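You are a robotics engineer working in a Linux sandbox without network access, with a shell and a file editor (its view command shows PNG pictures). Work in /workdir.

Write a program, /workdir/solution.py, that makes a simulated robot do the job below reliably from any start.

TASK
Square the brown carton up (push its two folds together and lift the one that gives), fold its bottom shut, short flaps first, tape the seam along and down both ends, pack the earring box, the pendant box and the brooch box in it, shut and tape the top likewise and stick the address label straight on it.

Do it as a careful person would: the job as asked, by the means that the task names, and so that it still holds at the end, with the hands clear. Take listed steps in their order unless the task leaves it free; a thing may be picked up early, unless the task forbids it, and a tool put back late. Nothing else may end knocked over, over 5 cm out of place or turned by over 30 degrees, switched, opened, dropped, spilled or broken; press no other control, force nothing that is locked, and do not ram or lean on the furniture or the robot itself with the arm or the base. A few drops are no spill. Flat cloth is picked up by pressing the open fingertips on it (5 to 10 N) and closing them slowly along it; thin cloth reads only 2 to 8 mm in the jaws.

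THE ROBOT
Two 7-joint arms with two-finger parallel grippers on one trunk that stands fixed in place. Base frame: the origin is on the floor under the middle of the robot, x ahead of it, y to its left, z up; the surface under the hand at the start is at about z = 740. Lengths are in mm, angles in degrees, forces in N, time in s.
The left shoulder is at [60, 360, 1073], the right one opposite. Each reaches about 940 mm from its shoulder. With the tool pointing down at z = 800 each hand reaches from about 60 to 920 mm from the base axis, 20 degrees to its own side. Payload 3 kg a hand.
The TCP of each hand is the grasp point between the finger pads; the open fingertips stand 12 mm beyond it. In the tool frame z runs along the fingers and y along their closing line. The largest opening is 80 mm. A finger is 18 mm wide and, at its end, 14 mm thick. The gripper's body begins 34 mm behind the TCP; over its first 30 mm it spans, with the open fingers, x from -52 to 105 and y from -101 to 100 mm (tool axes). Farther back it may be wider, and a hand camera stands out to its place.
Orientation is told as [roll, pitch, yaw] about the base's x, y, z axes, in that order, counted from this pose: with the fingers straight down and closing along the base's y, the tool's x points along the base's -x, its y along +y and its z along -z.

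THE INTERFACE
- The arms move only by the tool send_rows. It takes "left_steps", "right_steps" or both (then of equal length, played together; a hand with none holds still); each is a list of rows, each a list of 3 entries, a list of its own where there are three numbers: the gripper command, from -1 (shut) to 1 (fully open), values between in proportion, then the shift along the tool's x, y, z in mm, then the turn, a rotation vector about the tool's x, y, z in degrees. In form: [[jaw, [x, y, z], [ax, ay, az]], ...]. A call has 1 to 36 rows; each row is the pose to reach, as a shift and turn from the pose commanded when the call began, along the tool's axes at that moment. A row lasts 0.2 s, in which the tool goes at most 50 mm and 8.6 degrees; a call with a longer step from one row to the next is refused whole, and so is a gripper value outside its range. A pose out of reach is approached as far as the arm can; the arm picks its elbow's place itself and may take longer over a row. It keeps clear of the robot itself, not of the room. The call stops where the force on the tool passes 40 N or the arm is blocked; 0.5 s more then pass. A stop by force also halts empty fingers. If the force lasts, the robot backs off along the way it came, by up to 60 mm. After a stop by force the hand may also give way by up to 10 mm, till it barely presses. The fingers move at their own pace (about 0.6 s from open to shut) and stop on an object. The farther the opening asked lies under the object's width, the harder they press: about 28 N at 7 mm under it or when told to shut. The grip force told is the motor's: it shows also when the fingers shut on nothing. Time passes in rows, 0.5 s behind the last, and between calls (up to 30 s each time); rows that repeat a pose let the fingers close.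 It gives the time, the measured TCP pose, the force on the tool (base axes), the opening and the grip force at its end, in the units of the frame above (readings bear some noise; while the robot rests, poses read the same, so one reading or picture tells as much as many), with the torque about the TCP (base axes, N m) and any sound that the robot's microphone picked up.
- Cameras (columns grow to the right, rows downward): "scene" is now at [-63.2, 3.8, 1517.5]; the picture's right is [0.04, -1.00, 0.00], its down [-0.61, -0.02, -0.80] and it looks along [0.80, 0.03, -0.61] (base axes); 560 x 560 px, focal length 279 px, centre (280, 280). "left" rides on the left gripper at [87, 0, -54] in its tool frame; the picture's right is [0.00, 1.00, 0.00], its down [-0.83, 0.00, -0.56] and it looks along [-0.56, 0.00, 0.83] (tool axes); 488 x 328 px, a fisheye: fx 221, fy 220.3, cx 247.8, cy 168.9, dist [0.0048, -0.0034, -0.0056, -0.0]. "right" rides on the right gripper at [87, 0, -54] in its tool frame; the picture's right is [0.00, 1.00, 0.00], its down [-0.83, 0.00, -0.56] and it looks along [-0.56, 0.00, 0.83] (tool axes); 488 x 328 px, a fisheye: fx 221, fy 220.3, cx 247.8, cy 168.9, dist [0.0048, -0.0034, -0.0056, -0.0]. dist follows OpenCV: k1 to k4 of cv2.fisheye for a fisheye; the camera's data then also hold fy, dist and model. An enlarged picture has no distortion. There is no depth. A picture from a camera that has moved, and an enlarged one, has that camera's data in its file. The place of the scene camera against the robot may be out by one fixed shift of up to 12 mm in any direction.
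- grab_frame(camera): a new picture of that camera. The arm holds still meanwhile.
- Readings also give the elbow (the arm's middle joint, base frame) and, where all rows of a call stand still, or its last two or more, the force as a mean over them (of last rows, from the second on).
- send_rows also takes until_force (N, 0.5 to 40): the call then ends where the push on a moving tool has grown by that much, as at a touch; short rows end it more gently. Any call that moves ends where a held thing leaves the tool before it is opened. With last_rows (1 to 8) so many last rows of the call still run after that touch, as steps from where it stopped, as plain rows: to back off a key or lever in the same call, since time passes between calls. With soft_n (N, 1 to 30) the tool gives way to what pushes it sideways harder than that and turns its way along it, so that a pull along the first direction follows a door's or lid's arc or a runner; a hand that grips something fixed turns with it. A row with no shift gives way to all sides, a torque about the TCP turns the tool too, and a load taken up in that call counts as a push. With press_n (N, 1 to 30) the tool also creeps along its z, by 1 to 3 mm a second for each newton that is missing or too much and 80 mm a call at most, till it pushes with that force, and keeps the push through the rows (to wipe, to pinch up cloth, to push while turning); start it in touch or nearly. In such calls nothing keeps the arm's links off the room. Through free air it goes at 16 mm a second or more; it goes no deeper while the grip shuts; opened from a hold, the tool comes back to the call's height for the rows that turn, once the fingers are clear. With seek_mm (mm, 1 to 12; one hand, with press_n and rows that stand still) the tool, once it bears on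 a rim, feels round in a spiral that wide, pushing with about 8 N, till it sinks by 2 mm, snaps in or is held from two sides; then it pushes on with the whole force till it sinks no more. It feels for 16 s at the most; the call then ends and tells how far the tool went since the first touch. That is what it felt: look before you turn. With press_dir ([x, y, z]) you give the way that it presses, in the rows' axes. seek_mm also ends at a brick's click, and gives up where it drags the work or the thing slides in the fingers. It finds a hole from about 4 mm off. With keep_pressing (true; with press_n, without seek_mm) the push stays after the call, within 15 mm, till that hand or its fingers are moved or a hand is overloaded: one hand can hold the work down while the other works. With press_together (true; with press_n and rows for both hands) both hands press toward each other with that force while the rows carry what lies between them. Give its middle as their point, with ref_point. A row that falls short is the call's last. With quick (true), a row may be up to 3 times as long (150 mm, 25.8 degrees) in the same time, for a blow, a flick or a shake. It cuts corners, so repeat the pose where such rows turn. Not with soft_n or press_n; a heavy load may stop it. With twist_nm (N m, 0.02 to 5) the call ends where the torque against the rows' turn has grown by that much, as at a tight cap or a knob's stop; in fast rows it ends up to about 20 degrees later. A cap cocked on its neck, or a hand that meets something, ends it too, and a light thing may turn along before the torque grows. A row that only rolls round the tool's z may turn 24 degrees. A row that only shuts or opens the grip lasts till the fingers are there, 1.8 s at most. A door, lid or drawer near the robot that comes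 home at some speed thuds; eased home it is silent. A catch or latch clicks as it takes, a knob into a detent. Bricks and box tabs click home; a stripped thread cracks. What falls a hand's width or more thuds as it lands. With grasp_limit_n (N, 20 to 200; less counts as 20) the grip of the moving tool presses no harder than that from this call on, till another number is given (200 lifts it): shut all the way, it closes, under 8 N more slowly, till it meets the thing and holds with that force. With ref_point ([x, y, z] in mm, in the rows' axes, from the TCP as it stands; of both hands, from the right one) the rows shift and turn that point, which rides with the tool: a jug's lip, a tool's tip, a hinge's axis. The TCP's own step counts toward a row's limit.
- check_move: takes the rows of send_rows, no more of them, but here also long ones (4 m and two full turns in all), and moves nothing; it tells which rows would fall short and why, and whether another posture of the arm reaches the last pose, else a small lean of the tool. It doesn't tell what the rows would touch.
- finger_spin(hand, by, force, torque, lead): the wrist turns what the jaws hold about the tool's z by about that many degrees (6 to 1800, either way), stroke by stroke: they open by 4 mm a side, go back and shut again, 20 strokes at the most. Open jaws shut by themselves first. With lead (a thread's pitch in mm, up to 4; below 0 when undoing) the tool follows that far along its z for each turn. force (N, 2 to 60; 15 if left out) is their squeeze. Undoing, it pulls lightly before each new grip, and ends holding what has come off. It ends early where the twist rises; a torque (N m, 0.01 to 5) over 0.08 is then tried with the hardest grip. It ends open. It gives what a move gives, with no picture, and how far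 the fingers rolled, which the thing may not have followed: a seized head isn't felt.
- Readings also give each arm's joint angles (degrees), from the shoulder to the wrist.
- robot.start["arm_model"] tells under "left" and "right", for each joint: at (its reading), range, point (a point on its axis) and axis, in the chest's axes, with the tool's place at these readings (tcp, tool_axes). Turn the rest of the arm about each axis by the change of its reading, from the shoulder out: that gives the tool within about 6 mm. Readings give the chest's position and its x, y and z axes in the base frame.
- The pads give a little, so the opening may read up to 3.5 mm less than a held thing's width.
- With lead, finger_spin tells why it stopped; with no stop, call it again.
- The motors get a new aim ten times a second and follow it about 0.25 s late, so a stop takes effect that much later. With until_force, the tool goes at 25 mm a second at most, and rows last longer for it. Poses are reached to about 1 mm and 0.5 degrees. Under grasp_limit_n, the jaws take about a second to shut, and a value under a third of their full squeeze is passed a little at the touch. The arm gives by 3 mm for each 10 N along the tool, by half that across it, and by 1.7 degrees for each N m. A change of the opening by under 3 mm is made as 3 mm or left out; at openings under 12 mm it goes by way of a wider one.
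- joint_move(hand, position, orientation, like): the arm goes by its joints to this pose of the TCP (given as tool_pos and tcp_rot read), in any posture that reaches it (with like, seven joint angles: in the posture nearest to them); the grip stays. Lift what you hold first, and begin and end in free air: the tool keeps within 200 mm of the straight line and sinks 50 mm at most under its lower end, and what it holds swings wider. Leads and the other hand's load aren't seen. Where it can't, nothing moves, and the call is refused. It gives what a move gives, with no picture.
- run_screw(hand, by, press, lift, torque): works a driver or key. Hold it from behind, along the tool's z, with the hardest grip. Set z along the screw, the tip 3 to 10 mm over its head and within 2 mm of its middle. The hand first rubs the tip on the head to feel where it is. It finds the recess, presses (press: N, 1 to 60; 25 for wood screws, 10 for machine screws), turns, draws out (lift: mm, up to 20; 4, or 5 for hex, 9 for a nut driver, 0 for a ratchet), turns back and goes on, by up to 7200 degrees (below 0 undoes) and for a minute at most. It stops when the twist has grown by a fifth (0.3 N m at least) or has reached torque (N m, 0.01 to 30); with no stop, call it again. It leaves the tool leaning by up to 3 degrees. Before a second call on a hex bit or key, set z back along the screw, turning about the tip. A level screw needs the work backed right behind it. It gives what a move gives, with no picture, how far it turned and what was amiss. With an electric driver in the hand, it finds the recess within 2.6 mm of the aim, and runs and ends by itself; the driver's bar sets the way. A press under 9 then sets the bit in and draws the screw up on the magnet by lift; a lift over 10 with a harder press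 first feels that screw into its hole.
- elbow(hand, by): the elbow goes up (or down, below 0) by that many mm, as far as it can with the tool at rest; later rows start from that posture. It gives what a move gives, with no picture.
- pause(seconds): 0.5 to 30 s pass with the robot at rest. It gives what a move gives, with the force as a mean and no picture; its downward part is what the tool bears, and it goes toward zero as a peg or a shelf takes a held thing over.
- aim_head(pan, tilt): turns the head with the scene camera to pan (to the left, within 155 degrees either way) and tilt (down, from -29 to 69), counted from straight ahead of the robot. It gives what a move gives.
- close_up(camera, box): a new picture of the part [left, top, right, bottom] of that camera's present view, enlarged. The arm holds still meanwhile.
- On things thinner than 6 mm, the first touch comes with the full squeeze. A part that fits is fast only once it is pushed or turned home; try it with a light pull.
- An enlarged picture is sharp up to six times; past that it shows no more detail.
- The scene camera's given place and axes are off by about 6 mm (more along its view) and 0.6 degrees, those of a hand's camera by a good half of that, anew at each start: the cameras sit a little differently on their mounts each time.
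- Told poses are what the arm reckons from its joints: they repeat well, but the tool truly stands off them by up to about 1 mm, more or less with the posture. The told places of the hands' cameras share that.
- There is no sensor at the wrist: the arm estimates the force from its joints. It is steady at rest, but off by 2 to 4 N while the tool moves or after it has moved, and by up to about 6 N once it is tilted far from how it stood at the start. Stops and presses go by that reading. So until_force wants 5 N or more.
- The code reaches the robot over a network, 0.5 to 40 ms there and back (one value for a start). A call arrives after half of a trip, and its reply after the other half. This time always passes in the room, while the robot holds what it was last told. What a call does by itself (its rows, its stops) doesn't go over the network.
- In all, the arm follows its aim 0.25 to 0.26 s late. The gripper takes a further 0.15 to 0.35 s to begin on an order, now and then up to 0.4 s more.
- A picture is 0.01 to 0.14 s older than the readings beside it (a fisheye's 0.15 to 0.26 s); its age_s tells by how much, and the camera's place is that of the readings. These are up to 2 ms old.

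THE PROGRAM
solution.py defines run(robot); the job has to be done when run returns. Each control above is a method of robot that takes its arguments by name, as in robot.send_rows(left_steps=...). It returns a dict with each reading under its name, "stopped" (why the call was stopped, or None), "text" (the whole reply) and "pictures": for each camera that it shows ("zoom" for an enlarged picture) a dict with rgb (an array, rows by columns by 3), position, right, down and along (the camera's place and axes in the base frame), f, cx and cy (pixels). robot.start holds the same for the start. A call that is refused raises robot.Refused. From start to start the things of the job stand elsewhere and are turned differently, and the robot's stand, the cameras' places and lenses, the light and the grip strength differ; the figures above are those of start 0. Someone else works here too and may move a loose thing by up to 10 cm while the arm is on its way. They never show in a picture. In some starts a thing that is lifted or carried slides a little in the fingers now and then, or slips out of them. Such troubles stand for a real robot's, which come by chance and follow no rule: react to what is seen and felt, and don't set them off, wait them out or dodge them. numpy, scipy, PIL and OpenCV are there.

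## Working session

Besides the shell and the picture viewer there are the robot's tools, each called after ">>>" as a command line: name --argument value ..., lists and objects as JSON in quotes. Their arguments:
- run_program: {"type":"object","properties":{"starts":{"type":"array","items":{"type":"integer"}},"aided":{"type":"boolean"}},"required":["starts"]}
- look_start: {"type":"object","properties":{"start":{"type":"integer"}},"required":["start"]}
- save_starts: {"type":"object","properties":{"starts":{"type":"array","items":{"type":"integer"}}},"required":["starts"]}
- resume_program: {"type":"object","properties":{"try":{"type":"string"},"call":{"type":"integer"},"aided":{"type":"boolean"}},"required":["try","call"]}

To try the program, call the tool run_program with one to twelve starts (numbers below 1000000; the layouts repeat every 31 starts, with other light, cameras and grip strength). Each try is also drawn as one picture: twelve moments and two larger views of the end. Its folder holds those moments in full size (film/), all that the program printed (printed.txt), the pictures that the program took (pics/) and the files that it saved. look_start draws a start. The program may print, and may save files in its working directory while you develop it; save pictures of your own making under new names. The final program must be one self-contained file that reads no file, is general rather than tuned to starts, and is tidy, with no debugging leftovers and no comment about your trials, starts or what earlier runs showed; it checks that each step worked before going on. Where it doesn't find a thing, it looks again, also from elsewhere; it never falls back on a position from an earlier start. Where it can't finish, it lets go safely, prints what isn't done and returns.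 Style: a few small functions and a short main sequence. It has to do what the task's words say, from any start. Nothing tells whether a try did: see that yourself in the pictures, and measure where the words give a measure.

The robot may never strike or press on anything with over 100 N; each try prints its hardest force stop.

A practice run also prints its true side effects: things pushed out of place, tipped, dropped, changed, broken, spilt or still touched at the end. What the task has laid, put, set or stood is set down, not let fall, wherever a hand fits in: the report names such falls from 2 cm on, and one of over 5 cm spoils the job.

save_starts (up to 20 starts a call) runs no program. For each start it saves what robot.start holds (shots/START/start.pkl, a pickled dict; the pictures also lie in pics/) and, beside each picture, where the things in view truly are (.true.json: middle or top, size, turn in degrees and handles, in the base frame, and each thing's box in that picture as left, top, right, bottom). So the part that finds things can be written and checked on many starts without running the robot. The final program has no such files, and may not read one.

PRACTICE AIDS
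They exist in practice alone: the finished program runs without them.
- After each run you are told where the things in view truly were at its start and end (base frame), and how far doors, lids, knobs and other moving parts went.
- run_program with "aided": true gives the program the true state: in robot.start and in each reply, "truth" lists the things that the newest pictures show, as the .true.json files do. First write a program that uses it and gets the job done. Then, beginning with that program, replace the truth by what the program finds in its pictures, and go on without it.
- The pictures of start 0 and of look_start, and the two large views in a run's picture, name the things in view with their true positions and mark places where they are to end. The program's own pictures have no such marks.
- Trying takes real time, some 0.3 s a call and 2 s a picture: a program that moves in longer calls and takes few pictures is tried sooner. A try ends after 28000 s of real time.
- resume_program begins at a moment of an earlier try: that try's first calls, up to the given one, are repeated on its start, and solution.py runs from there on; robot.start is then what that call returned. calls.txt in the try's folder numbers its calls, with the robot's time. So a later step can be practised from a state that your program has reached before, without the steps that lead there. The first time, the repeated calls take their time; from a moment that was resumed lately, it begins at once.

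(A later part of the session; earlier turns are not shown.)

```bash
cd /workdir && sed -n 60,200p runs/092_start211/log.txt | cut -c1-220 | grep -v "see #" 
```

```text
#131 pull_box:4 lF[-1 2 0]w0 rF[0 3 -2]w80 Lw=2 bro:698,-102,742/-77/0 ear:682,225,755/-7/0 pen:688,338,754/-88/0 bro:855,91,756/76/0 add:828,275,815/-69/0   
#132 pull_box:5 lF[-2 3 7]w0 rF[-1 3 -2]w80 Lw=2 bro:698,-102,742/-77/0 ear:682,225,755/-7/0 pen:688,338,754/-88/0 bro:855,91,756/76/0 add:828,275,815/-69/0   
#133 pull_box:6 lF[-1 2 -1]w0 rF[0 3 -2]w80 Lw=2 bro:698,-102,742/-77/0 ear:682,225,755/-7/0 pen:688,338,754/-88/0 bro:863,91,756/74/0 add:828,275,815/-69/0   
#134 park:3 lF[0 2 0]w80 rF[-1 0 0]w80  bro:698,-102,742/-77/0 ear:682,225,755/-7/0 pen:688,338,754/-88/0 bro:863,91,756/74/0 add:828,275,815/-69/0 red:767,-522,769/7/0   
   plan [0, 0, 5] pull bro l1/35 [793  90  74]; carr bro r3/45 [625 271  90];
#151 pull_box:2 lF[1 2 -2]w0 rF[-1 0 0]w80 Lw=2 bro:698,-102,742/-77/0 ear:682,225,755/-7/0 pen:688,338,754/-88/0 bro:863,91,756/74/0 add:828,275,815/-69/0   
#154 pull_box:4 lF[0 2 0]w0 rF[-1 0 0]w80 Lw=2 bro:698,-102,742/-77/0 ear:682,225,755/-7/0 pen:688,338,754/-88/0 bro:863,91,756/74/0 add:828,275,815/-69/0   
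#155 pull_box:5 lF[-1 3 6]w0 rF[-1 0 0]w80 Lw=2 bro:698,-102,742/-77/0 ear:682,225,755/-7/0 pen:688,338,754/-88/0 bro:863,90,756/74/0 add:828,275,815/-69/0   
#156 pull_box:6 lF[-1 1 -2]w0 rF[0 1 -1]w80 Lw=2 bro:698,-102,742/-77/0 ear:682,225,755/-7/0 pen:688,338,754/-88/0 bro:863,84,756/74/0 add:828,275,815/-69/0   
#157 park:3 lF[1 0 0]w80 rF[-1 -1 0]w80  bro:698,-102,742/-77/0 ear:682,225,755/-7/0 pen:688,338,754/-88/0 bro:863,84,756/74/0 add:828,275,815/-69/0 red:767,-522,769/7/0   
   plan [0, 0, 5] pull bro l1/35 [794  83  73]; carr bro r3/45 [625 271  90];
#174 pull_box:2 lF[0 1 0]w0 rF[0 1 0]w80 Lw=2 bro:698,-102,742/-77/0 ear:682,225,755/-7/0 pen:688,338,754/-88/0 bro:863,84,756/74/0 add:828,275,815/-69/0   
#177 pull_box:4 lF[-1 3 1]w0 rF[-1 1 0]w80 Lw=2 bro:698,-102,742/-77/0 ear:682,225,755/-7/0 pen:688,338,754/-88/0 bro:863,84,756/74/0 add:828,275,815/-69/0   
#178 pull_box:5 lF[-3 2 7]w0 rF[-1 1 0]w80 Lw=2 bro:698,-102,742/-77/0 ear:682,225,755/-7/0 pen:688,338,754/-88/0 bro:864,84,756/74/0 add:828,275,815/-69/0   
#179 pull_box:6 lF[-1 2 -2]w0 rF[-1 0 0]w80 Lw=2 bro:698,-102,742/-77/0 ear:682,225,755/-7/0 pen:688,338,754/-88/0 bro:852,78,756/75/0 add:828,275,815/-69/0   
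#180 park:3 lF[1 0 -2]w80 rF[-1 0 0]w80  bro:698,-102,742/-77/0 ear:682,225,755/-7/0 pen:688,338,754/-88/0 bro:852,78,756/75/0 add:828,275,815/-69/0 red:767,-522,769/7/0   
   plan [0, 0, 6] pull bro l1/35 [792 112  74]; carr bro l2/0 [625 271  90];
#197 pull_box:2 lF[0 2 -1]w0 rF[0 0 0]w80 Lw=2 bro:698,-102,742/-77/0 ear:682,225,755/-7/0 pen:688,338,754/-88/0 bro:852,78,756/75/0 add:828,275,815/-69/0   
#200 pull_box:4 lF[1 2 0]w0 rF[0 0 0]w80 Lw=2 bro:698,-102,742/-77/0 ear:682,225,755/-7/0 pen:688,338,754/-88/0 bro:852,78,756/75/0 add:828,275,815/-69/0   
#201 pull_box:5 lF[-3 3 7]w0 rF[0 0 0]w80 Lw=2 bro:698,-102,742/-77/0 ear:682,225,755/-7/0 pen:688,338,754/-88/0 bro:852,78,756/75/0 add:828,275,815/-69/0   
#202 pull_box:6 lF[-1 2 -3]w0 rF[0 1 0]w80 Lw=2 bro:698,-102,742/-77/0 ear:682,225,755/-7/0 pen:688,338,754/-88/0 bro:854,81,756/75/0 add:828,275,815/-69/0   
#203 park:3 lF[1 -1 -2]w80 rF[0 0 0]w80  bro:698,-102,742/-77/0 ear:682,225,755/-7/0 pen:688,338,754/-88/0 bro:854,81,756/75/0 add:828,275,815/-69/0 red:767,-522,769/7/0   
   plan [0, 0, 5] pull bro l1/35 [794 115  74]; carr bro l2/0 [625 271  90];
#220 pull_box:2 lF[-1 3 -1]w0 rF[-1 0 1]w80 Lw=2 bro:698,-102,742/-77/0 ear:682,225,755/-7/0 pen:688,338,754/-88/0 bro:854,81,756/75/0 add:828,275,815/-69/0   
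#223 pull_box:4 lF[-1 3 1]w0 rF[-1 1 1]w80 Lw=2 bro:698,-102,742/-77/0 ear:682,225,755/-7/0 pen:688,338,754/-88/0 bro:854,81,756/75/0 add:828,275,815/-69/0   
#224 pull_box:5 lF[-2 2 5]w0 rF[-1 1 1]w80 Lw=2 bro:698,-102,742/-77/0 ear:682,225,755/-7/0 pen:688,338,754/-88/0 bro:855,81,756/75/0 add:828,275,815/-69/0   
#225 pull_box:6 lF[-2 2 -2]w0 rF[-1 0 1]w80 Lw=2 bro:698,-102,742/-77/0 ear:682,225,755/-7/0 pen:688,338,754/-88/0 bro:860,83,756/74/0 add:828,275,815/-69/0   
#226 park:3 lF[1 0 -2]w80 rF[1 1 1]w80  bro:698,-102,742/-77/0 ear:682,225,755/-7/0 pen:688,338,754/-88/0 bro:860,83,756/74/0 add:828,275,815/-69/0 red:767,-522,769/7/0   
   plan [0, 0, 5] pull bro l1/35 [799 117  74]; carr bro l2/0 [625 271  90];
#244 pull_box:2 lF[1 2 1]w0 rF[1 0 1]w80 Lw=2 bro:698,-102,742/-77/0 ear:682,225,755/-7/0 pen:688,338,754/-88/0 bro:860,83,756/74/0 add:828,275,815/-69/0   
#247 pull_box:4 lF[0 2 -1]w0 rF[1 0 1]w80 Lw=2 bro:698,-102,742/-77/0 ear:682,225,755/-7/0 pen:688,338,754/-88/0 bro:860,83,756/74/0 add:828,275,815/-69/0   
#248 pull_box:5 lF[-2 2 4]w0 rF[1 1 1]w80 Lw=2 bro:698,-102,742/-77/0 ear:682,225,755/-7/0 pen:688,338,754/-88/0 bro:860,83,756/74/0 add:828,275,815/-69/0   
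#249 pull_box:6 lF[1 2 -3]w0 rF[1 1 2]w80 Lw=2 bro:698,-102,742/-77/0 ear:682,225,755/-7/0 pen:688,338,754/-88/0 bro:859,89,756/73/0 add:828,275,815/-69/0   
#250 park:3 lF[0 1 -2]w80 rF[1 2 0]w80  bro:698,-102,742/-77/0 ear:682,225,755/-7/0 pen:688,338,754/-88/0 bro:859,89,756/73/0 add:828,275,815/-69/0 red:767,-522,769/7/0   
   plan [0, 0, 5] pull bro l1/35 [799 123  73]; carr bro l2/0 [625 271  90];
#267 pull_box:2 lF[-1 2 0]w0 rF[-1 2 1]w80 Lw=2 bro:698,-102,742/-77/0 ear:682,225,755/-7/0 pen:688,338,754/-88/0 bro:859,89,756/73/0 add:828,275,815/-69/0   
#270 pull_box:4 lF[1 0 0]w0 rF[-1 2 0]w80 Lw=2 bro:698,-102,742/-77/0 ear:682,225,755/-7/0 pen:688,338,754/-88/0 bro:859,89,756/73/0 add:828,275,815/-69/0   
#271 pull_box:5 lF[0 1 4]w0 rF[-1 2 1]w80 Lw=2 bro:698,-102,742/-77/0 ear:682,225,755/-7/0 pen:688,338,754/-88/0 bro:860,89,756/74/0 add:828,275,815/-69/0   
#272 pull_box:6 lF[0 2 -1]w0 rF[-1 2 0]w80 Lw=2 bro:698,-102,742/-77/0 ear:682,225,755/-7/0 pen:688,338,754/-88/0 bro:859,95,756/72/0 add:828,275,815/-69/0   
#273 park:3 lF[0 -1 0]w80 rF[-1 2 1]w80  bro:698,-102,742/-77/0 ear:682,225,755/-7/0 pen:688,338,754/-88/0 bro:859,95,756/72/0 add:828,275,815/-69/0 red:767,-522,769/7/0   
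   plan [0, 0, 5] pull bro l1/35 [799 129  72]; carr bro l2/0 [625 271  90];
#285 pull_box:2 lF[-1 1 0]w0 rF[0 0 0]w80 Lw=2 bro:698,-102,742/-77/0 ear:682,225,755/-7/0 pen:688,338,754/-88/0 bro:859,95,756/72/0 add:828,275,815/-69/0   
#288 pull_box:4 lF[0 2 2]w0 rF[0 0 0]w80 Lw=2 bro:698,-102,742/-77/0 ear:682,225,755/-7/0 pen:688,338,754/-88/0 bro:859,95,756/72/0 add:828,275,815/-69/0   
#289 pull_box:5 lF[-2 2 6]w0 rF[0 0 0]w80 Lw=2 bro:698,-102,742/-77/0 ear:682,225,755/-7/0 pen:688,338,754/-88/0 bro:859,95,756/72/0 add:828,275,815/-69/0   
#290 pull_box:6 lF[0 2 -2]w0 rF[0 1 0]w80 Lw=2 bro:698,-102,742/-77/0 ear:682,225,755/-7/0 pen:688,338,754/-88/0 bro:865,96,756/72/0 add:828,275,815/-69/0   
#291 park:3 lF[1 0 -2]w80 rF[0 2 0]w80  bro:698,-102,742/-77/0 ear:682,225,755/-7/0 pen:688,338,754/-88/0 bro:865,96,756/72/0 add:828,275,815/-69/0 red:767,-522,769/7/0   
   plan [0, 0, 5] pull bro l1/35 [805  60  72]; carr bro r3/45 [625 271  90];
#307 pull_box:2 lF[0 2 1]w0 rF[0 0 0]w80 Lw=2 bro:698,-102,742/-77/0 ear:682,225,755/-7/0 pen:688,338,754/-88/0 bro:865,96,756/72/0 add:828,275,815/-69/0   
#310 pull_box:4 lF[-1 2 -1]w0 rF[-1 0 0]w80 Lw=2 bro:698,-102,742/-77/0 ear:682,225,755/-7/0 pen:688,338,754/-88/0 bro:865,96,756/72/0 add:828,275,815/-69/0   
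#311 pull_box:5 lF[-1 3 5]w0 rF[-1 0 0]w80 Lw=2 bro:698,-102,742/-77/0 ear:682,225,755/-7/0 pen:688,338,754/-88/0 bro:865,96,756/72/0 add:828,275,815/-69/0   
#312 pull_box:6 lF[0 2 -2]w0 rF[0 1 0]w80 Lw=2 bro:698,-102,742/-77/0 ear:682,225,755/-7/0 pen:688,338,754/-88/0 bro:805,61,756/69/0 add:828,275,815/-69/0   
#313 park:3 lF[2 1 -1]w80 rF[1 0 1]w80  bro:698,-102,742/-77/0 ear:682,225,755/-7/0 pen:688,338,754/-88/0 bro:805,61,756/69/0 add:828,275,815/-69/0 red:767,-522,769/7/0   
TROUBLE the boxes do not come out of the way lF[2 1 -1]w80 rF[1 0 1]w80  bro:698,-102,742/-77/0 ear:682,225,755/-7/0 pen:688,338,754/-88/0 bro:805,61,756/69/0 add:828,275,815/-69/0 red:767,-522,769/7/0
#316 grip:5 lF[2 1 -1]w80 rF[0 0 1]w80  bro:698,-102,742/-77/0 ear:682,225,755/-7/0 pen:688,338,754/-88/0 bro:805,61,756/69/0 add:828,275,815/-69/0 red:767,-522,769/7/0   
#317 let_go:6 lF[2 1 -1]w80 rF[0 2 -2]w80  bro:698,-102,742/-77/0 ear:682,225,755/-7/0 pen:688,338,754/-88/0 bro:805,61,756/69/0 add:828,275,815/-69/0 red:767,-522,769/7/0   
#318 grip:5 lF[2 1 -1]w80 rF[0 2 -2]w80  bro:698,-102,742/-77/0 ear:682,225,755/-7/0 pen:688,338,754/-88/0 bro:805,61,756/69/0 add:828,275,815/-69/0 red:767,-522,769/7/0   
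#319 let_go:6 lF[1 1 -3]w80 rF[0 2 -1]w80  bro:698,-102,742/-77/0 ear:682,225,755/-7/0 pen:688,338,754/-88/0 bro:805,61,756/69/0 add:828,275,815/-69/0 red:767,-522,769/7/0   
#320 park:3 lF[-1 0 0]w80 rF[2 2 0]w80  bro:698,-102,742/-77/0 ear:682,225,755/-7/0 pen:688,338,754/-88/0 bro:805,61,756/69/0 add:828,275,815/-69/0 red:767,-522,769/7/0   
#321 park:3 lF[-1 0 0]w80 rF[2 2 0]w80  bro:698,-102,742/-77/0 ear:682,225,755/-7/0 pen:688,338,754/-88/0 bro:805,61,756/69/0 add:828,275,815/-69/0 red:767,-522,769/7/0   
   plan [0, 0, 3] carr bro r3/45 [625 271  90];
#324 take_box:2 lF[-1 0 0]w80 rF[0 3 1]w80 Lw=2 bro:698,-102,742/-77/0 ear:682,225,755/-7/0 pen:688,338,754/-88/0 bro:805,61,756/69/0 add:828,275,815/-69/0   
#327 take:2 lF[-1 0 0]w80 rF[2 1 0]w80 Lw=2 bro:698,-102,742/-77/0 ear:682,225,755/-7/0 pen:688,338,754/-88/0 bro:805,61,756/69/0 add:828,275,815/-69/0   
#328 take:3 lF[-1 0 0]w80 rF[-1 3 2]w80 Lw=2 bro:698,-102,742/-77/0 ear:682,225,755/-7/0 pen:688,338,754/-88/0 bro:805,61,756/69/0 add:828,275,815/-69/0   
#329 grip:5 lF[-1 0 0]w80 rF[-1 2 0]w55 Lw=2 bro:698,-102,742/-77/0 ear:682,225,755/-7/0 pen:688,338,754/-88/0 bro:805,61,757/69/0 add:828,275,815/-69/0   
#330 take:6 lF[-1 0 0]w80 rF[0 1 0]w55g10 Lw=2 bro:698,-102,742/-77/0 ear:682,225,755/-7/0 pen:688,338,754/-88/0 bro:805,61,772/69/0 add:828,275,815/-69/0   
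#331 put_down:2 lF[0 1 0]w80 rF[-2 0 0]w55g10 Lw=2 bro:698,-102,742/-77/0 ear:682,225,755/-7/0 pen:688,338,754/-88/0 bro:625,271,782/90/0 add:828,275,815/-69/0   
#332 put_down:3 lF[-1 1 0]w80 rF[-2 2 0]w55g9 Lw=2 bro:698,-102,742/-77/0 ear:682,225,755/-7/0 pen:688,338,754/-88/0 bro:625,270,757/90/0 add:828,275,815/-69/0   
#333 grip:5 lF[0 1 0]w80 rF[-2 2 0]w78 Lw=2 bro:698,-102,742/-77/0 ear:682,225,755/-7/0 pen:688,338,754/-88/0 bro:625,271,756/90/0 add:828,275,815/-69/0   
#334 put_down:5 lF[0 1 0]w80 rF[-1 1 1]w78 Lw=2 bro:698,-102,742/-77/0 ear:682,225,755/-7/0 pen:688,338,754/-88/0 bro:625,271,756/90/0 add:828,275,815/-69/0   
#336 park:3 lF[0 2 -1]w80 rF[0 2 -2]w78  bro:698,-102,742/-77/0 ear:682,225,755/-7/0 pen:688,338,754/-88/0 bro:625,271,756/90/0 add:828,275,815/-69/0 red:767,-522,769/7/0   
   plan [0, 0, 0]
#339 drag_flat:5 lF[0 2 0]w80 rF[0 2 0]w60 Lw=2 bro:698,-102,742/-77/0 ear:682,225,755/-7/0 pen:688,338,754/-88/0 bro:625,271,756/90/0 add:828,275,815/-69/0 red:767,-522,769/7/0   
#340 drag_flat:6 lF[0 2 0]w80 rF[-3 1 11]w60 Lw=2 bro:698,-101,742/-77/0 ear:682,225,755/-7/0 pen:688,338,754/-88/0 bro:625,271,756/90/0 add:828,275,815/-69/0 red:767,-522,769/7/0   
#341 drag_flat:8 lF[1 2 0]w80 rF[3 6 9]w60 Lw=2 bro:673,-132,742/-86/0 ear:682,225,755/-7/0 pen:688,338,754/-88/0 bro:625,271,756/90/0 add:828,275,815/-69/0 red:767,-522,769/7/0   
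#342 drag_flat:9 lF[0 2 0]w80 rF[1 1 -1]w60 Lw=2 bro:672,-133,742/-86/0 ear:682,225,755/-7/0 pen:688,338,754/-88/0 bro:625,271,756/90/0 add:828,275,815/-69/0 red:767,-522,769/7/0   
#343 park:3 lF[0 0 0]w80 rF[-1 3 -2]w80  bro:672,-133,742/-86/0 ear:682,225,755/-7/0 pen:688,338,754/-88/0 bro:625,271,756/90/0 add:828,275,815/-69/0 red:767,-522,769/7/0   
   plan [0, 0, 0]
#346 drag_flat:5 lF[0 1 0]w62 rF[0 2 1]w59 Lw=2 bro:672,-133,742/-86/0 ear:682,225,755/-7/0 pen:688,338,754/-88/0 bro:625,271,756/90/0 add:828,275,815/-69/0 red:767,-522,769/7/0   
#347 drag_flat:6 lF[-4 3 11]w61 rF[-4 1 10]w59 Lw=2 bro:672,-133,742/-86/0 ear:682,225,755/-7/0 pen:688,338,754/-88/0 bro:625,271,756/90/0 add:828,275,815/-69/0 red:767,-522,769/7/0   
#348 drag_flat:8 lF[-2 3 8]w61 rF[4 2 9]w58 Lw=2 bro:675,-135,742/-89/0 ear:682,225,755/-7/0 pen:688,338,754/-88/0 bro:625,271,756/90/0 add:828,275,815/-69/0 red:767,-522,769/7/0   
#349 drag_flat:9 lF[0 2 -2]w62 rF[-1 2 -1]w59 Lw=2 bro:674,-135,742/-89/0 ear:682,225,755/-7/0 pen:688,338,754/-88/0 bro:625,271,756/90/0 add:828,275,815/-69/0 red:767,-522,769/7/0   
#350 park:3 lF[-1 0 -1]w80 rF[0 4 0]w78  bro:674,-135,742/-89/0 ear:682,225,755/-7/0 pen:688,338,754/-88/0 bro:625,271,756/90/0 add:828,275,815/-69/0 red:767,-522,769/7/0   
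== #351 open_up t=434 04:29:16
```

```bash
cd /workdir && grep -n -B8 -A8 "STOP" runs/092_start217/log.txt | cut -c1-260 | grep -v "see #" | head -60; echo; grep -n -B6 -A6 "fold_long_flaps.*STOP" runs/092_start211/log.txt | cut -c1-300
```

```text
63-#87 raise_fold:15 lF[2 3 8]w78 rF[0 -3 1]w80 Lw=78 bro:624,-173,747/-90/3 ear:586,120,755/-11/0 pen:721,157,754/-142/0 bro:675,249,756/178/0 add:804,21,815/-90/0   
64-#88 raise_fold:16 lF[2 2 9]w78 rF[1 2 1]w80 Lw=26 bro:624,-172,746/-90/2 ear:586,120,755/-11/0 pen:721,157,754/-142/0 bro:675,249,756/178/0 add:804,21,815/-90/0   
65-#89 raise_fold:17 lF[0 0 1]w78 rF[0 0 0]w80 Lw=26 bro:624,-173,742/-90/0 ear:586,120,755/-11/0 pen:721,157,754/-142/0 bro:675,249,756/178/0 add:804,21,815/-90/0 red:725,-541,769/8/0   
66-#90 park:3 lF[1 0 0]w78 rF[-2 2 -1]w80  bro:624,-173,742/-90/0 ear:586,120,755/-11/0 pen:721,157,754/-142/0 bro:675,249,756/178/0 add:804,21,815/-90/0 red:725,-541,769/8/0   
68-== #91 square_up t=158 04:23:18
69-#92 break_creases:4 lF[2 0 0]w78 rF[-1 0 -1]w16 Lw=26 bro:624,-173,742/-90/0 ear:586,120,755/-11/0 pen:721,157,754/-142/0 bro:675,249,756/178/0 add:804,21,815/-90/0   
70-#93 break_creases:5 lF[2 6 4]w78 rF[-2 -8 4]w15 Lw=26 bro:625,-167,742/-90/0 ear:586,120,755/-11/0 pen:721,157,754/-142/0 bro:675,249,756/178/0 add:804,21,815/-90/0   
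71:#94 break_creases:6 lF[2 2 2]w78 rF[0 -1 1]w32 Lw=78 bro:625,-174,742/-90/0 ear:586,120,755/-11/0 pen:721,157,754/-142/0 bro:675,249,756/178/0 add:804,21,815/-90/0   STOP stopped in row 20 (left hand): the force on the tool passed its limit at 40 N (the rea
72-TROUBLE a move was stopped: stopped in row 20 (left hand): the force on the tool passed its limit at 40 N (the readings are from after the stop); the commanded pose is now the measured one lF[2 2 2]w78 rF[0 -1 1]w32 Lw=78 bro:625,-174,742/-90/0 ear:586,120,
73-#96 grip:5 lF[2 2 2]w78 rF[-2 -2 0]w44 Lw=79 bro:626,-175,744/-90/1 ear:586,120,755/-11/0 pen:721,157,754/-142/0 bro:675,249,756/178/0 add:804,21,815/-90/0   
74-#97 let_go:6 lF[2 1 1]w78 rF[1 1 1]w44 Lw=28 bro:625,-173,742/-89/0 ear:586,120,755/-11/0 pen:721,157,754/-142/0 bro:675,249,756/178/0 add:804,21,815/-90/0   
75-#98 grip:5 lF[2 0 2]w78 rF[1 1 1]w44 Lw=28 bro:625,-173,742/-89/0 ear:586,120,755/-11/0 pen:721,157,754/-142/0 bro:675,249,756/178/0 add:804,21,815/-90/0   
76-#99 let_go:6 lF[2 0 0]w78 rF[0 1 1]w44 Lw=28 bro:625,-173,742/-89/0 ear:586,120,755/-11/0 pen:721,157,754/-142/0 bro:675,249,756/178/0 add:804,21,815/-90/0   
77-#100 park:3 lF[1 -1 0]w78 rF[0 -1 1]w78  bro:625,-173,742/-89/0 ear:586,120,755/-11/0 pen:721,157,754/-142/0 bro:675,249,756/178/0 add:804,21,815/-90/0 red:725,-541,769/8/0   
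78-#101 park:3 lF[1 -1 0]w78 rF[0 -1 1]w78  bro:625,-173,742/-89/0 ear:586,120,755/-11/0 pen:721,157,754/-142/0 bro:675,249,756/178/0 add:804,21,815/-90/0 red:725,-541,769/8/0   

417-#553 swivel:17 lF[0 -1 -3]w72 rF[-1 0 -1]w79 Bt=-36 Ft=-46 Lt=89 Lw=88 Rt=82 bro:667,-212,792/167/90 ear:684,-129,759/-103/0 pen:684,-127,788/-13/0 bro:684,-129,818/77/0 add:828,275,815/-69/0   
418-#554 park:3 lF[0 0 -2]w78 rF[0 1 0]w79 Ft=-46 Rt=82 bro:667,-212,792/167/90 ear:684,-129,759/-103/0 pen:684,-127,788/-13/0 bro:684,-129,818/77/0 add:828,275,815/-69/0 red:773,-522,769/7/0   
419-   see #556 s standing [ 682 -137  -13  -47   90  -33   83] 0.82,0.82,0.79 err [-2.   0.  -0.1]
420-== #556 shut_long_flaps t=993 04:40:33
421-#557 fold_long_flaps:7 lF[-1 -2 -2]w69 rF[-2 -2 -2]w70 Bt=-36 Ft=-46 Lt=89 Lw=88 Rt=82 bro:667,-212,792/167/90 ear:684,-129,759/-103/0 pen:684,-127,788/-13/0 bro:684,-129,818/77/0 add:828,275,815/-69/0   
422-#558 fold_long_flaps:8 lF[0 -2 -2]w69 rF[-3 -1 -2]w70 Bt=-36 Ft=-46 Lt=89 Lw=88 Rt=82 bro:667,-212,792/167/90 ear:684,-129,759/-103/0 pen:684,-127,788/-13/0 bro:684,-129,818/77/0 add:828,275,815/-69/0   
423:#559 fold_long_flaps:9 lF[1 4 -2]w69 rF[-4 -4 3]w70 Bt=14 Ft=39 Lt=89 Lw=88 Rt=84 bro:669,-225,792/167/90 ear:686,-142,759/-103/0 pen:687,-140,788/-13/0 bro:687,-142,818/77/0 add:828,275,815/-69/0   STOP stopped in row 26 (right hand): the force on the tool passed its limit at 40 N (the readings
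424-TROUBLE a move was stopped: stopped in row 26 (right hand): the force on the tool passed its limit at 40 N (the readings are from after the stop); the commanded pose is now the measured one lF[1 4 -2]w69 rF[-4 -4 3]w70 Bt=14 Ft=39 Lt=89 Lw=88 Rt=84 bro:669,-225,792/167/90 ear:686,-142,759/-103/0
425-#561 grip:5 lF[1 4 -2]w68 rF[-3 -5 1]w80 Bt=15 Ft=41 Lt=89 Lw=88 Rt=84 bro:668,-225,792/167/90 ear:685,-141,759/-103/0 pen:686,-139,788/-13/0 bro:686,-141,818/77/0 add:828,275,815/-69/0   
426-#562 let_go:6 lF[0 0 -2]w69 rF[-2 1 -2]w80 Bt=8 Ft=6 Lt=89 Lw=88 Rt=83 bro:665,-232,792/167/90 ear:683,-148,759/-104/0 pen:684,-146,788/-13/0 bro:684,-149,818/76/0 add:828,275,815/-69/0   
427-#563 grip:5 lF[0 0 -2]w80 rF[-2 0 -3]w80 Bt=8 Ft=9 Lt=89 Lw=88 Rt=83 bro:665,-234,792/167/89 ear:683,-150,760/-104/1 pen:683,-148,789/-13/1 bro:683,-151,819/76/1 add:828,275,815/-69/0   
428-#564 let_go:6 lF[-1 -2 -3]w80 rF[-2 1 -2]w80 Ft=7 Lt=89 Lw=88 Rt=82 bro:665,-234,793/167/90 ear:682,-150,759/-104/0 pen:683,-148,788/-13/0 bro:683,-151,818/77/0 add:828,275,815/-69/0   
429-#565 park:3 lF[0 -1 -1]w80 rF[-1 0 -1]w80 Ft=5 Rt=82 bro:665,-234,793/167/90 ear:682,-150,759/-104/0 pen:683,-148,788/-13/0 bro:683,-151,818/77/0 add:828,275,815/-69/0 red:773,-522,769/7/0   
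```

```bash
cd /workdir && cat dev/t5.py; cat tr.py; python3 tr.py runs/08[346]_* runs/092_* | grep -i "stop\|troub" | cut -c1-200 | head -70
```

```text
exec(open('/workdir/dev/vt.py').read())
E0 = [304,360,309,259,367,222,261,262,309,309,359,295,363,369,316,352,220,361,211,405,322,305,220,316,365,415,310,304,316,420,315]
ims = []
def draw(im, blocks, col):
    for b in blocks:
        pts = np.array([b[3] + (np.array(s) * b[4]) @ b[:3] for s in product((-1, 1), repeat=3)])
        h = cv2.convexHull(np.c_[450 - pts[:, 1], 1000 - pts[:, 0]].astype(np.int32) // 2); cv2.polylines(im, [h], True, col, 1)
class A:
    K = set()
    def reaches(s, hand, way):
        A.K.add((hand, np.round([p.p for p in way]).tobytes(), way[0].R.round(2).tobytes())); return 'SEED' not in os.environ or all(np.linalg.norm(p.p - p.R[:, 2] * 210 - vec(60, SIDE[hand] * 360, 1073)) < 790 for p in way) and int(abs(way[0].R.sum()) * 7 + 3 * len(hand)) % 7
for s in map(int, sys.argv[1:]) if sys.argv[1:] else range(31):
    T = layout(s); t0 = time.time(); table = Table((582 if s in (1,10,12,15,23,25) else 530) + int(os.environ.get('SEED', 0)) % 5, E0[s])
    ci = T['brown carton inside']; flat = place(*(vec(*ci['top'][:2], 0) + heading(ci['yaw'] + 90) * 45)[:2], ci['yaw'])
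    L = T['address label']; label = place(*L['centre'][:2], L['yaw'] + 90, 815)
    boxes = {n: vec(*T[n]['centre'][:2], T[n]['yaw'] + 90 * (n == 'pendant box')) for n in BOXES}
    gy = [-562,-506,-555,-660,-520,-680,-643,-620,-550,-555,-467,-632,-505,-543,-605,-575,-700,-533,-690,-518,-600,-595,-675,-600,-530,-542,-548,-622,-545,-485,-578][s] + 16
    P = Places(table, place(700, gy - 16, 8, 769))
    fixed = np.vstack([feeder_shape(label), lying_shape(*flat.O[:2], bearing(flat.X))])
    zone = P.work_zone(flat); out = []
    im = np.zeros((260, 400, 3), np.uint8); draw(im, zone, (60, 60, 60)); draw(im, fixed, (200, 150, 50)); draw(im, region(table.front, 1100, -600, table.left), (255,255,255))
    rs = np.random.RandomState(int(os.environ.get('SEED', 0)) * 100 + s)
    def disturb(carton):
        if 'SEED' not in os.environ: return
        for _ in range(30):
            n = list(boxes)[rs.randint(len(boxes))]; at = boxes[n] + heading(rs.uniform(0, 360)) * rs.uniform(30, 100) + (0, 0, rs.uniform(-15, 15))
            obs = np.vstack([feeder_shape(label), carton, region(table.front + 390, 1200, -600, 600), region(0, 1200, table.left, 900), region(0, table.front, -600, 900)] + [box_shape(*o) for o in boxes.items() if o[0] != n])
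            if gap(box_shape(n, at), obs) > 8: boxes[n] = at; return
    disturb(lying_shape(*flat.O[:2], bearing(flat.X)))
    for n in boxes: draw(im, box_shape(n, boxes[n]), (255, 60, 60))
    def arrange(lay):
        for it in range(9):
            q = lay.plan(boxes)
            if not q: break
            f, n, g, to = q[0]; out.append('%s:%s%s%d' % (n[:3], 'PULL' * (f is pull_box), g.hand[0], g.tilt)); boxes[n] = to
        f = [lay.fault(n, boxes) for n in boxes]
        if any(f): out.append('LEFT%s' % f)
    arrange(Layout(A(), table, feeder_shape(label), lying_shape(*flat.O[:2], bearing(flat.X)), P.packing, zone, 'earring box'))
    for n in boxes: draw(im, box_shape(n, boxes[n]), (60, 255, 60))
    out.append('|'); arrange(Layout(A(), table, feeder_shape(label), lying_shape(*P.flat.O[:2], -90), P.packing, P.work_zone(P.flat), 'earring box'))
    for n in BOXES:
        if n[0] == 'e': disturb(standing_shape(RIM_UPRIGHT, *P.packing.O[:2], -90, 0, -46, 0, -46, 0))
        out.append('|'); lay = Layout(A(), table, feeder_shape(label), standing_shape(RIM_UPRIGHT, *P.packing.O[:2], -90, 0, -46, 0, -46, 0), P.packing, P.packing_zone(), n); arrange(lay)
        if lay.fault(n, boxes): out.append('FAIL')
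        del boxes[n]
    cv2.putText(im, str(s), (360, 20), 0, .6, (255, 255, 255)); ims.append(im)
    print(s, int(P.flat.O[1]), *out, '%.0fs' % (time.time() - t0), len(A.K), flush=True); A.K.clear()
sheet(ims, 3, 400) if len(ims) < 10 else sheet(ims, 5, 240)
import sys,re
"""only troubles, stops, forces over 31 N and odd sounds"""
for d in sys.argv[1:]:
    out=[]; step=''
    for l in open(d+'/log.txt'):
        l=re.sub(r'  +',' ',l.rstrip()).replace('[ ','[')
        if l.startswith('=='): step=re.sub(r"[(',]",'',l.split()[2]); continue
        if l.startswith('TROUBLE'): out.append(' %s TROUBLE %s'%(step,l[8:l.find(' lF')][:110])); continue
        if l.startswith('#'):
            F=[abs(int(x)) for g in re.findall(r'F\[(.*?)\]',l) for x in g.split()]
            snd=l[l.find('HEARD'):].split('STOP')[0] if 'HEARD' in l else ''
            odd=re.search('thud|crack|click',snd) or ('snap' in snd and 'tape_seam:21' not in l and 'tape_near_end:11' not in l)
            if max(F)>31 or 'STOP' in l or odd:
                out.append(' %s %s %s %s'%(step,re.match(r'.*?rF\[.*?\]\S*',l)[0],snd,l[l.find('STOP'):][:100] if 'STOP' in l else ''))
        elif 'NONE' in l and 'address label' not in l: out.append(' %s %s'%(step,l[:100]))
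    print(d[5:],open(d+'/printed.txt').read().strip()[-200:]); [print(o) for o in out]
 tape #364 put_down:3 lF[3 2 0]w80 rF[-4 -1 -3]w22g26  STOP stopped in row 5 (right hand): the force on the tool changed by as much as was asked; the comma
 tape TROUBLE the tape does not run along the seam and down the end
 put_label_on #421 park:3 lF[0 -1 0]w68 rF[-1 -1 -2]w64  STOP the controller broke the call off; the robot may have moved
 put_label_on TROUBLE a move was stopped: the controller broke the call off; the robot may have moved
 press_label #433 dab_label:4 lF[1 0 0]w80 rF[0 0 -1]w0  STOP the controller broke the call off; the robot may have moved
 press_label TROUBLE a move was stopped: the controller broke the call off; the robot may have moved
 tape #382 put_down:3 lF[0 -1 1]w80 rF[-1 0 -2]w22g41  STOP stopped in row 5 (right hand): the force on the tool changed by as much as was asked; the comma
 bring_near TROUBLE the flat carton does not follow the fingers
 square_up #446 break_creases:22 lF[0 5 2]w80 rF[-1 -5 -2]w36  STOP stopped in row 4 (left hand): the force on the tool passed its limit at 40 N (the readings are 
 square_up TROUBLE a move was stopped: stopped in row 4 (left hand): the force on the tool passed its limit at 40 N (the readings
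 brooch #291 lower_in:9 lF[2 2 2]w44g7 rF[0 0 0]w80  STOP stopped in row 6 (left hand): the force on the tool changed by as much as was asked; the comman
 earring TROUBLE the fingers hold nothing of the right width
 open_up #128 raise_fold:16 lF[0 -1 -2]w80 rF[0 0 -2]w80  STOP stopped in row 21 (left hand): the force on the tool passed its limit at 40 N (the readings are
 open_up TROUBLE a move was stopped: stopped in row 21 (left hand): the force on the tool passed its limit at 40 N (the reading
 tape #378 put_down:3 lF[1 0 -2]w80 rF[0 -2 -2]w22g42  STOP stopped in row 3 (right hand): the force on the tool changed by as much as was asked; the comma
 put_label_on #400 park:3 lF[0 0 -1]w65 rF[1 -2 1]w62  STOP the controller broke the call off; the robot may have moved
 put_label_on TROUBLE a move was stopped: the controller broke the call off; the robot may have moved
 press_label #411 dab_label:4 lF[0 -2 -3]w80 rF[1 -1 0]w0  STOP the controller broke the call off; the robot may have moved
 press_label TROUBLE a move was stopped: the controller broke the call off; the robot may have moved
 brooch #366 take:3 lF[0 2 0]w67 rF[0 1 -2]w80  STOP stopped in row 8 (left hand): the force on the tool changed by as much as was asked; the comman
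 brooch TROUBLE a move was stopped: stopped in row 8 (left hand): the force on the tool changed by as much as was asked; the c
 brooch #396 lower_in:8 lF[1 0 3]w45g6 rF[1 1 0]w80  STOP stopped in row 5 (left hand): the force on the tool changed by as much as was asked; the comman
 brooch TROUBLE a move was stopped: stopped in row 5 (left hand): the force on the tool changed by as much as was asked; the c
 brooch #420 lower_in:8 lF[1 0 3]w45g5 rF[0 -1 -2]w80  STOP stopped in row 5 (left hand): the force on the tool changed by as much as was asked; the comman
 brooch TROUBLE a move was stopped: stopped in row 5 (left hand): the force on the tool changed by as much as was asked; the c
 brooch #444 lower_in:8 lF[1 1 4]w45g5 rF[0 1 -2]w80  STOP stopped in row 5 (left hand): the force on the tool changed by as much as was asked; the comman
 brooch TROUBLE a move was stopped: stopped in row 5 (left hand): the force on the tool changed by as much as was asked; the c
 brooch #468 lower_in:8 lF[2 0 5]w45g6 rF[0 1 -1]w80  STOP stopped in row 5 (left hand): the force on the tool changed by as much as was asked; the comman
 brooch TROUBLE a move was stopped: stopped in row 5 (left hand): the force on the tool changed by as much as was asked; the c
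 brooch #493 lower_in:8 lF[2 0 5]w56g6 rF[-1 0 0]w80  STOP stopped in row 5 (left hand): the force on the tool changed by as much as was asked; the comman
 brooch TROUBLE a move was stopped: stopped in row 5 (left hand): the force on the tool changed by as much as was asked; the c
 tape #374 put_down:2 lF[1 -2 -1]w80 rF[0 0 1]w0g24  STOP stopped in row 12 (right hand): the held thing left the tool; the commanded pose is now the mea
 tape TROUBLE a move was stopped: stopped in row 12 (right hand): the held thing left the tool; the commanded pose is now th
 put_gun_back #430 lay_gun_down:1 lF[0 -1 0]w80 rF[0 -1 0]w0g24  STOP stopped in row 4 (right hand): the held thing left the tool; the commanded pose is now the meas
 put_gun_back TROUBLE a move was stopped: stopped in row 4 (right hand): the held thing left the tool; the commanded pose is now the
 square_up #147 break_creases:21 lF[-2 0 2]w80 rF[0 2 4]w33  STOP stopped in row 21 (left hand): the force on the tool passed its limit at 40 N (the readings are
 square_up TROUBLE a move was stopped: stopped in row 21 (left hand): the force on the tool passed its limit at 40 N (the reading
 pendant TROUBLE the pendant box is no longer where it was
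 tape TROUBLE no tape is heard to come off the roll
 tape #346 put_down:3 lF[1 0 2]w43 rF[0 0 -1]w22g31  STOP stopped in row 4 (right hand): the force on the tool changed by as much as was asked; the comma
 bring_near #174 put_down:2 lF[2 -3 2]w42g0 rF[0 -2 1]w80 HEARD thud  STOP stopped in row 7 (left hand): the held thing left the tool; the commanded pose is now the measu
 bring_near TROUBLE a move was stopped: stopped in row 7 (left hand): the held thing left the tool; the commanded pose is now the 
 shut_long_flaps TROUBLE the long flaps spring back
 tape #203 put_down:2 lF[-1 -1 -1]w80 rF[0 0 0]w0g26  STOP stopped in row 11 (right hand): the held thing left the tool; the commanded pose is now the mea
 tape TROUBLE a move was stopped: stopped in row 11 (right hand): the held thing left the tool; the commanded pose is now th
 pendant #275 pack:8 lF[-1 -2 2]w48g0 rF[-1 -1 -1]w78  STOP stopped in row 5 (left hand): the held thing left the tool; the commanded pose is now the measu
 pendant TROUBLE a move was stopped: stopped in row 5 (left hand): the held thing left the tool; the commanded pose is now the 
 brooch #310 pack:8 lF[0 -2 -1]w43g0 rF[0 1 0]w78 HEARD thud  STOP stopped in row 8 (left hand): the held thing left the tool; the commanded pose is now the measu
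 brooch TROUBLE a move was stopped: stopped in row 8 (left hand): the held thing left the tool; the commanded pose is now the 
 bring_near #279 pull_box:6 lF[0 1 1]w80 rF[1 -3 7]w0  STOP right hand out of reach, approached as far as the arm can: row 9 (row 9: the arm is stretched; 
 bring_near TROUBLE a move was stopped: right hand out of reach, approached as far as the arm can: row 9 (row 9: the arm is stretc
 bring_near #299 put_down:2 lF[0 0 1]w43g0 rF[0 0 0]w80  STOP stopped in row 6 (left hand): the held thing left the tool; the commanded pose is now the measu
 bring_near TROUBLE a move was stopped: stopped in row 6 (left hand): the held thing left the tool; the commanded pose is now the 
 open_up #333 raise_fold:15 lF[-2 2 2]w80 rF[1 -3 1]w79  STOP stopped in row 24 (right hand): the force on the tool passed its limit at 40 N (the readings ar
 open_up TROUBLE a move was stopped: stopped in row 24 (right hand): the force on the tool passed its limit at 40 N (the readin
 square_up #356 break_creases:22 lF[-2 4 2]w80 rF[1 -2 1]w36  STOP stopped in row 4 (left hand): the force on the tool passed its limit at 40 N (the readings are 
 square_up TROUBLE a move was stopped: stopped in row 4 (left hand): the force on the tool passed its limit at 40 N (the readings
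 pendant #518 pack:8 lF[-1 2 0]w48g0 rF[2 -2 1]w80  STOP stopped in row 4 (left hand): the held thing left the tool; the commanded pose is now the measu
 pendant TROUBLE a move was stopped: stopped in row 4 (left hand): the held thing left the tool; the commanded pose is now the 
 open_wide #260 spread_long_flaps:9 lF[-1 -2 2]w58 rF[0 3 3]w57  STOP stopped in row 11 (right hand): the force on the tool passed its limit at 40 N (the readings ar
 open_wide TROUBLE a move was stopped: stopped in row 11 (right hand): the force on the tool passed its limit at 40 N (the readin
086_start193 ow 4 (left hand): the force on the tool passed its limit at 51 N (the readings are from after the stop); the commanded pose is now the measured one. Not done: stick the label on, put the 
 open_up TROUBLE a move was stopped: INJECTED raise_fold:15
 square_up #167 break_creases:7 lF[1 3 1]w80 rF[0 -5 1]w37  STOP stopped in row 2 (left hand): the force on the tool passed its limit at 40 N (the readings are 
 square_up TROUBLE a move was stopped: stopped in row 2 (left hand): the force on the tool passed its limit at 40 N (the readings
 shut_long_flaps TROUBLE a move was stopped: INJECTED fold_long_flaps:9
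 tape TROUBLE a move was stopped: INJECTED tape_seam:6
 put_label_on TROUBLE the label is not on the carton
 put_label_on #514 take_label:6 lF[-1 3 -2]w33 rF[1 -1 1]w80  STOP stopped in row 24 (left hand): the force on the tool passed its limit at 40 N (the readings are
 put_label_on TROUBLE a move was stopped: stopped in row 24 (left hand): the force on the tool passed its limit at 40 N (the reading
```

```bash
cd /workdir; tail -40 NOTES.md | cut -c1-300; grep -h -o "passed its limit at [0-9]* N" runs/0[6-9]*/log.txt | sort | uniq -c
```

```text
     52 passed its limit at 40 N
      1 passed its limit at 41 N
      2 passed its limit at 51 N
```

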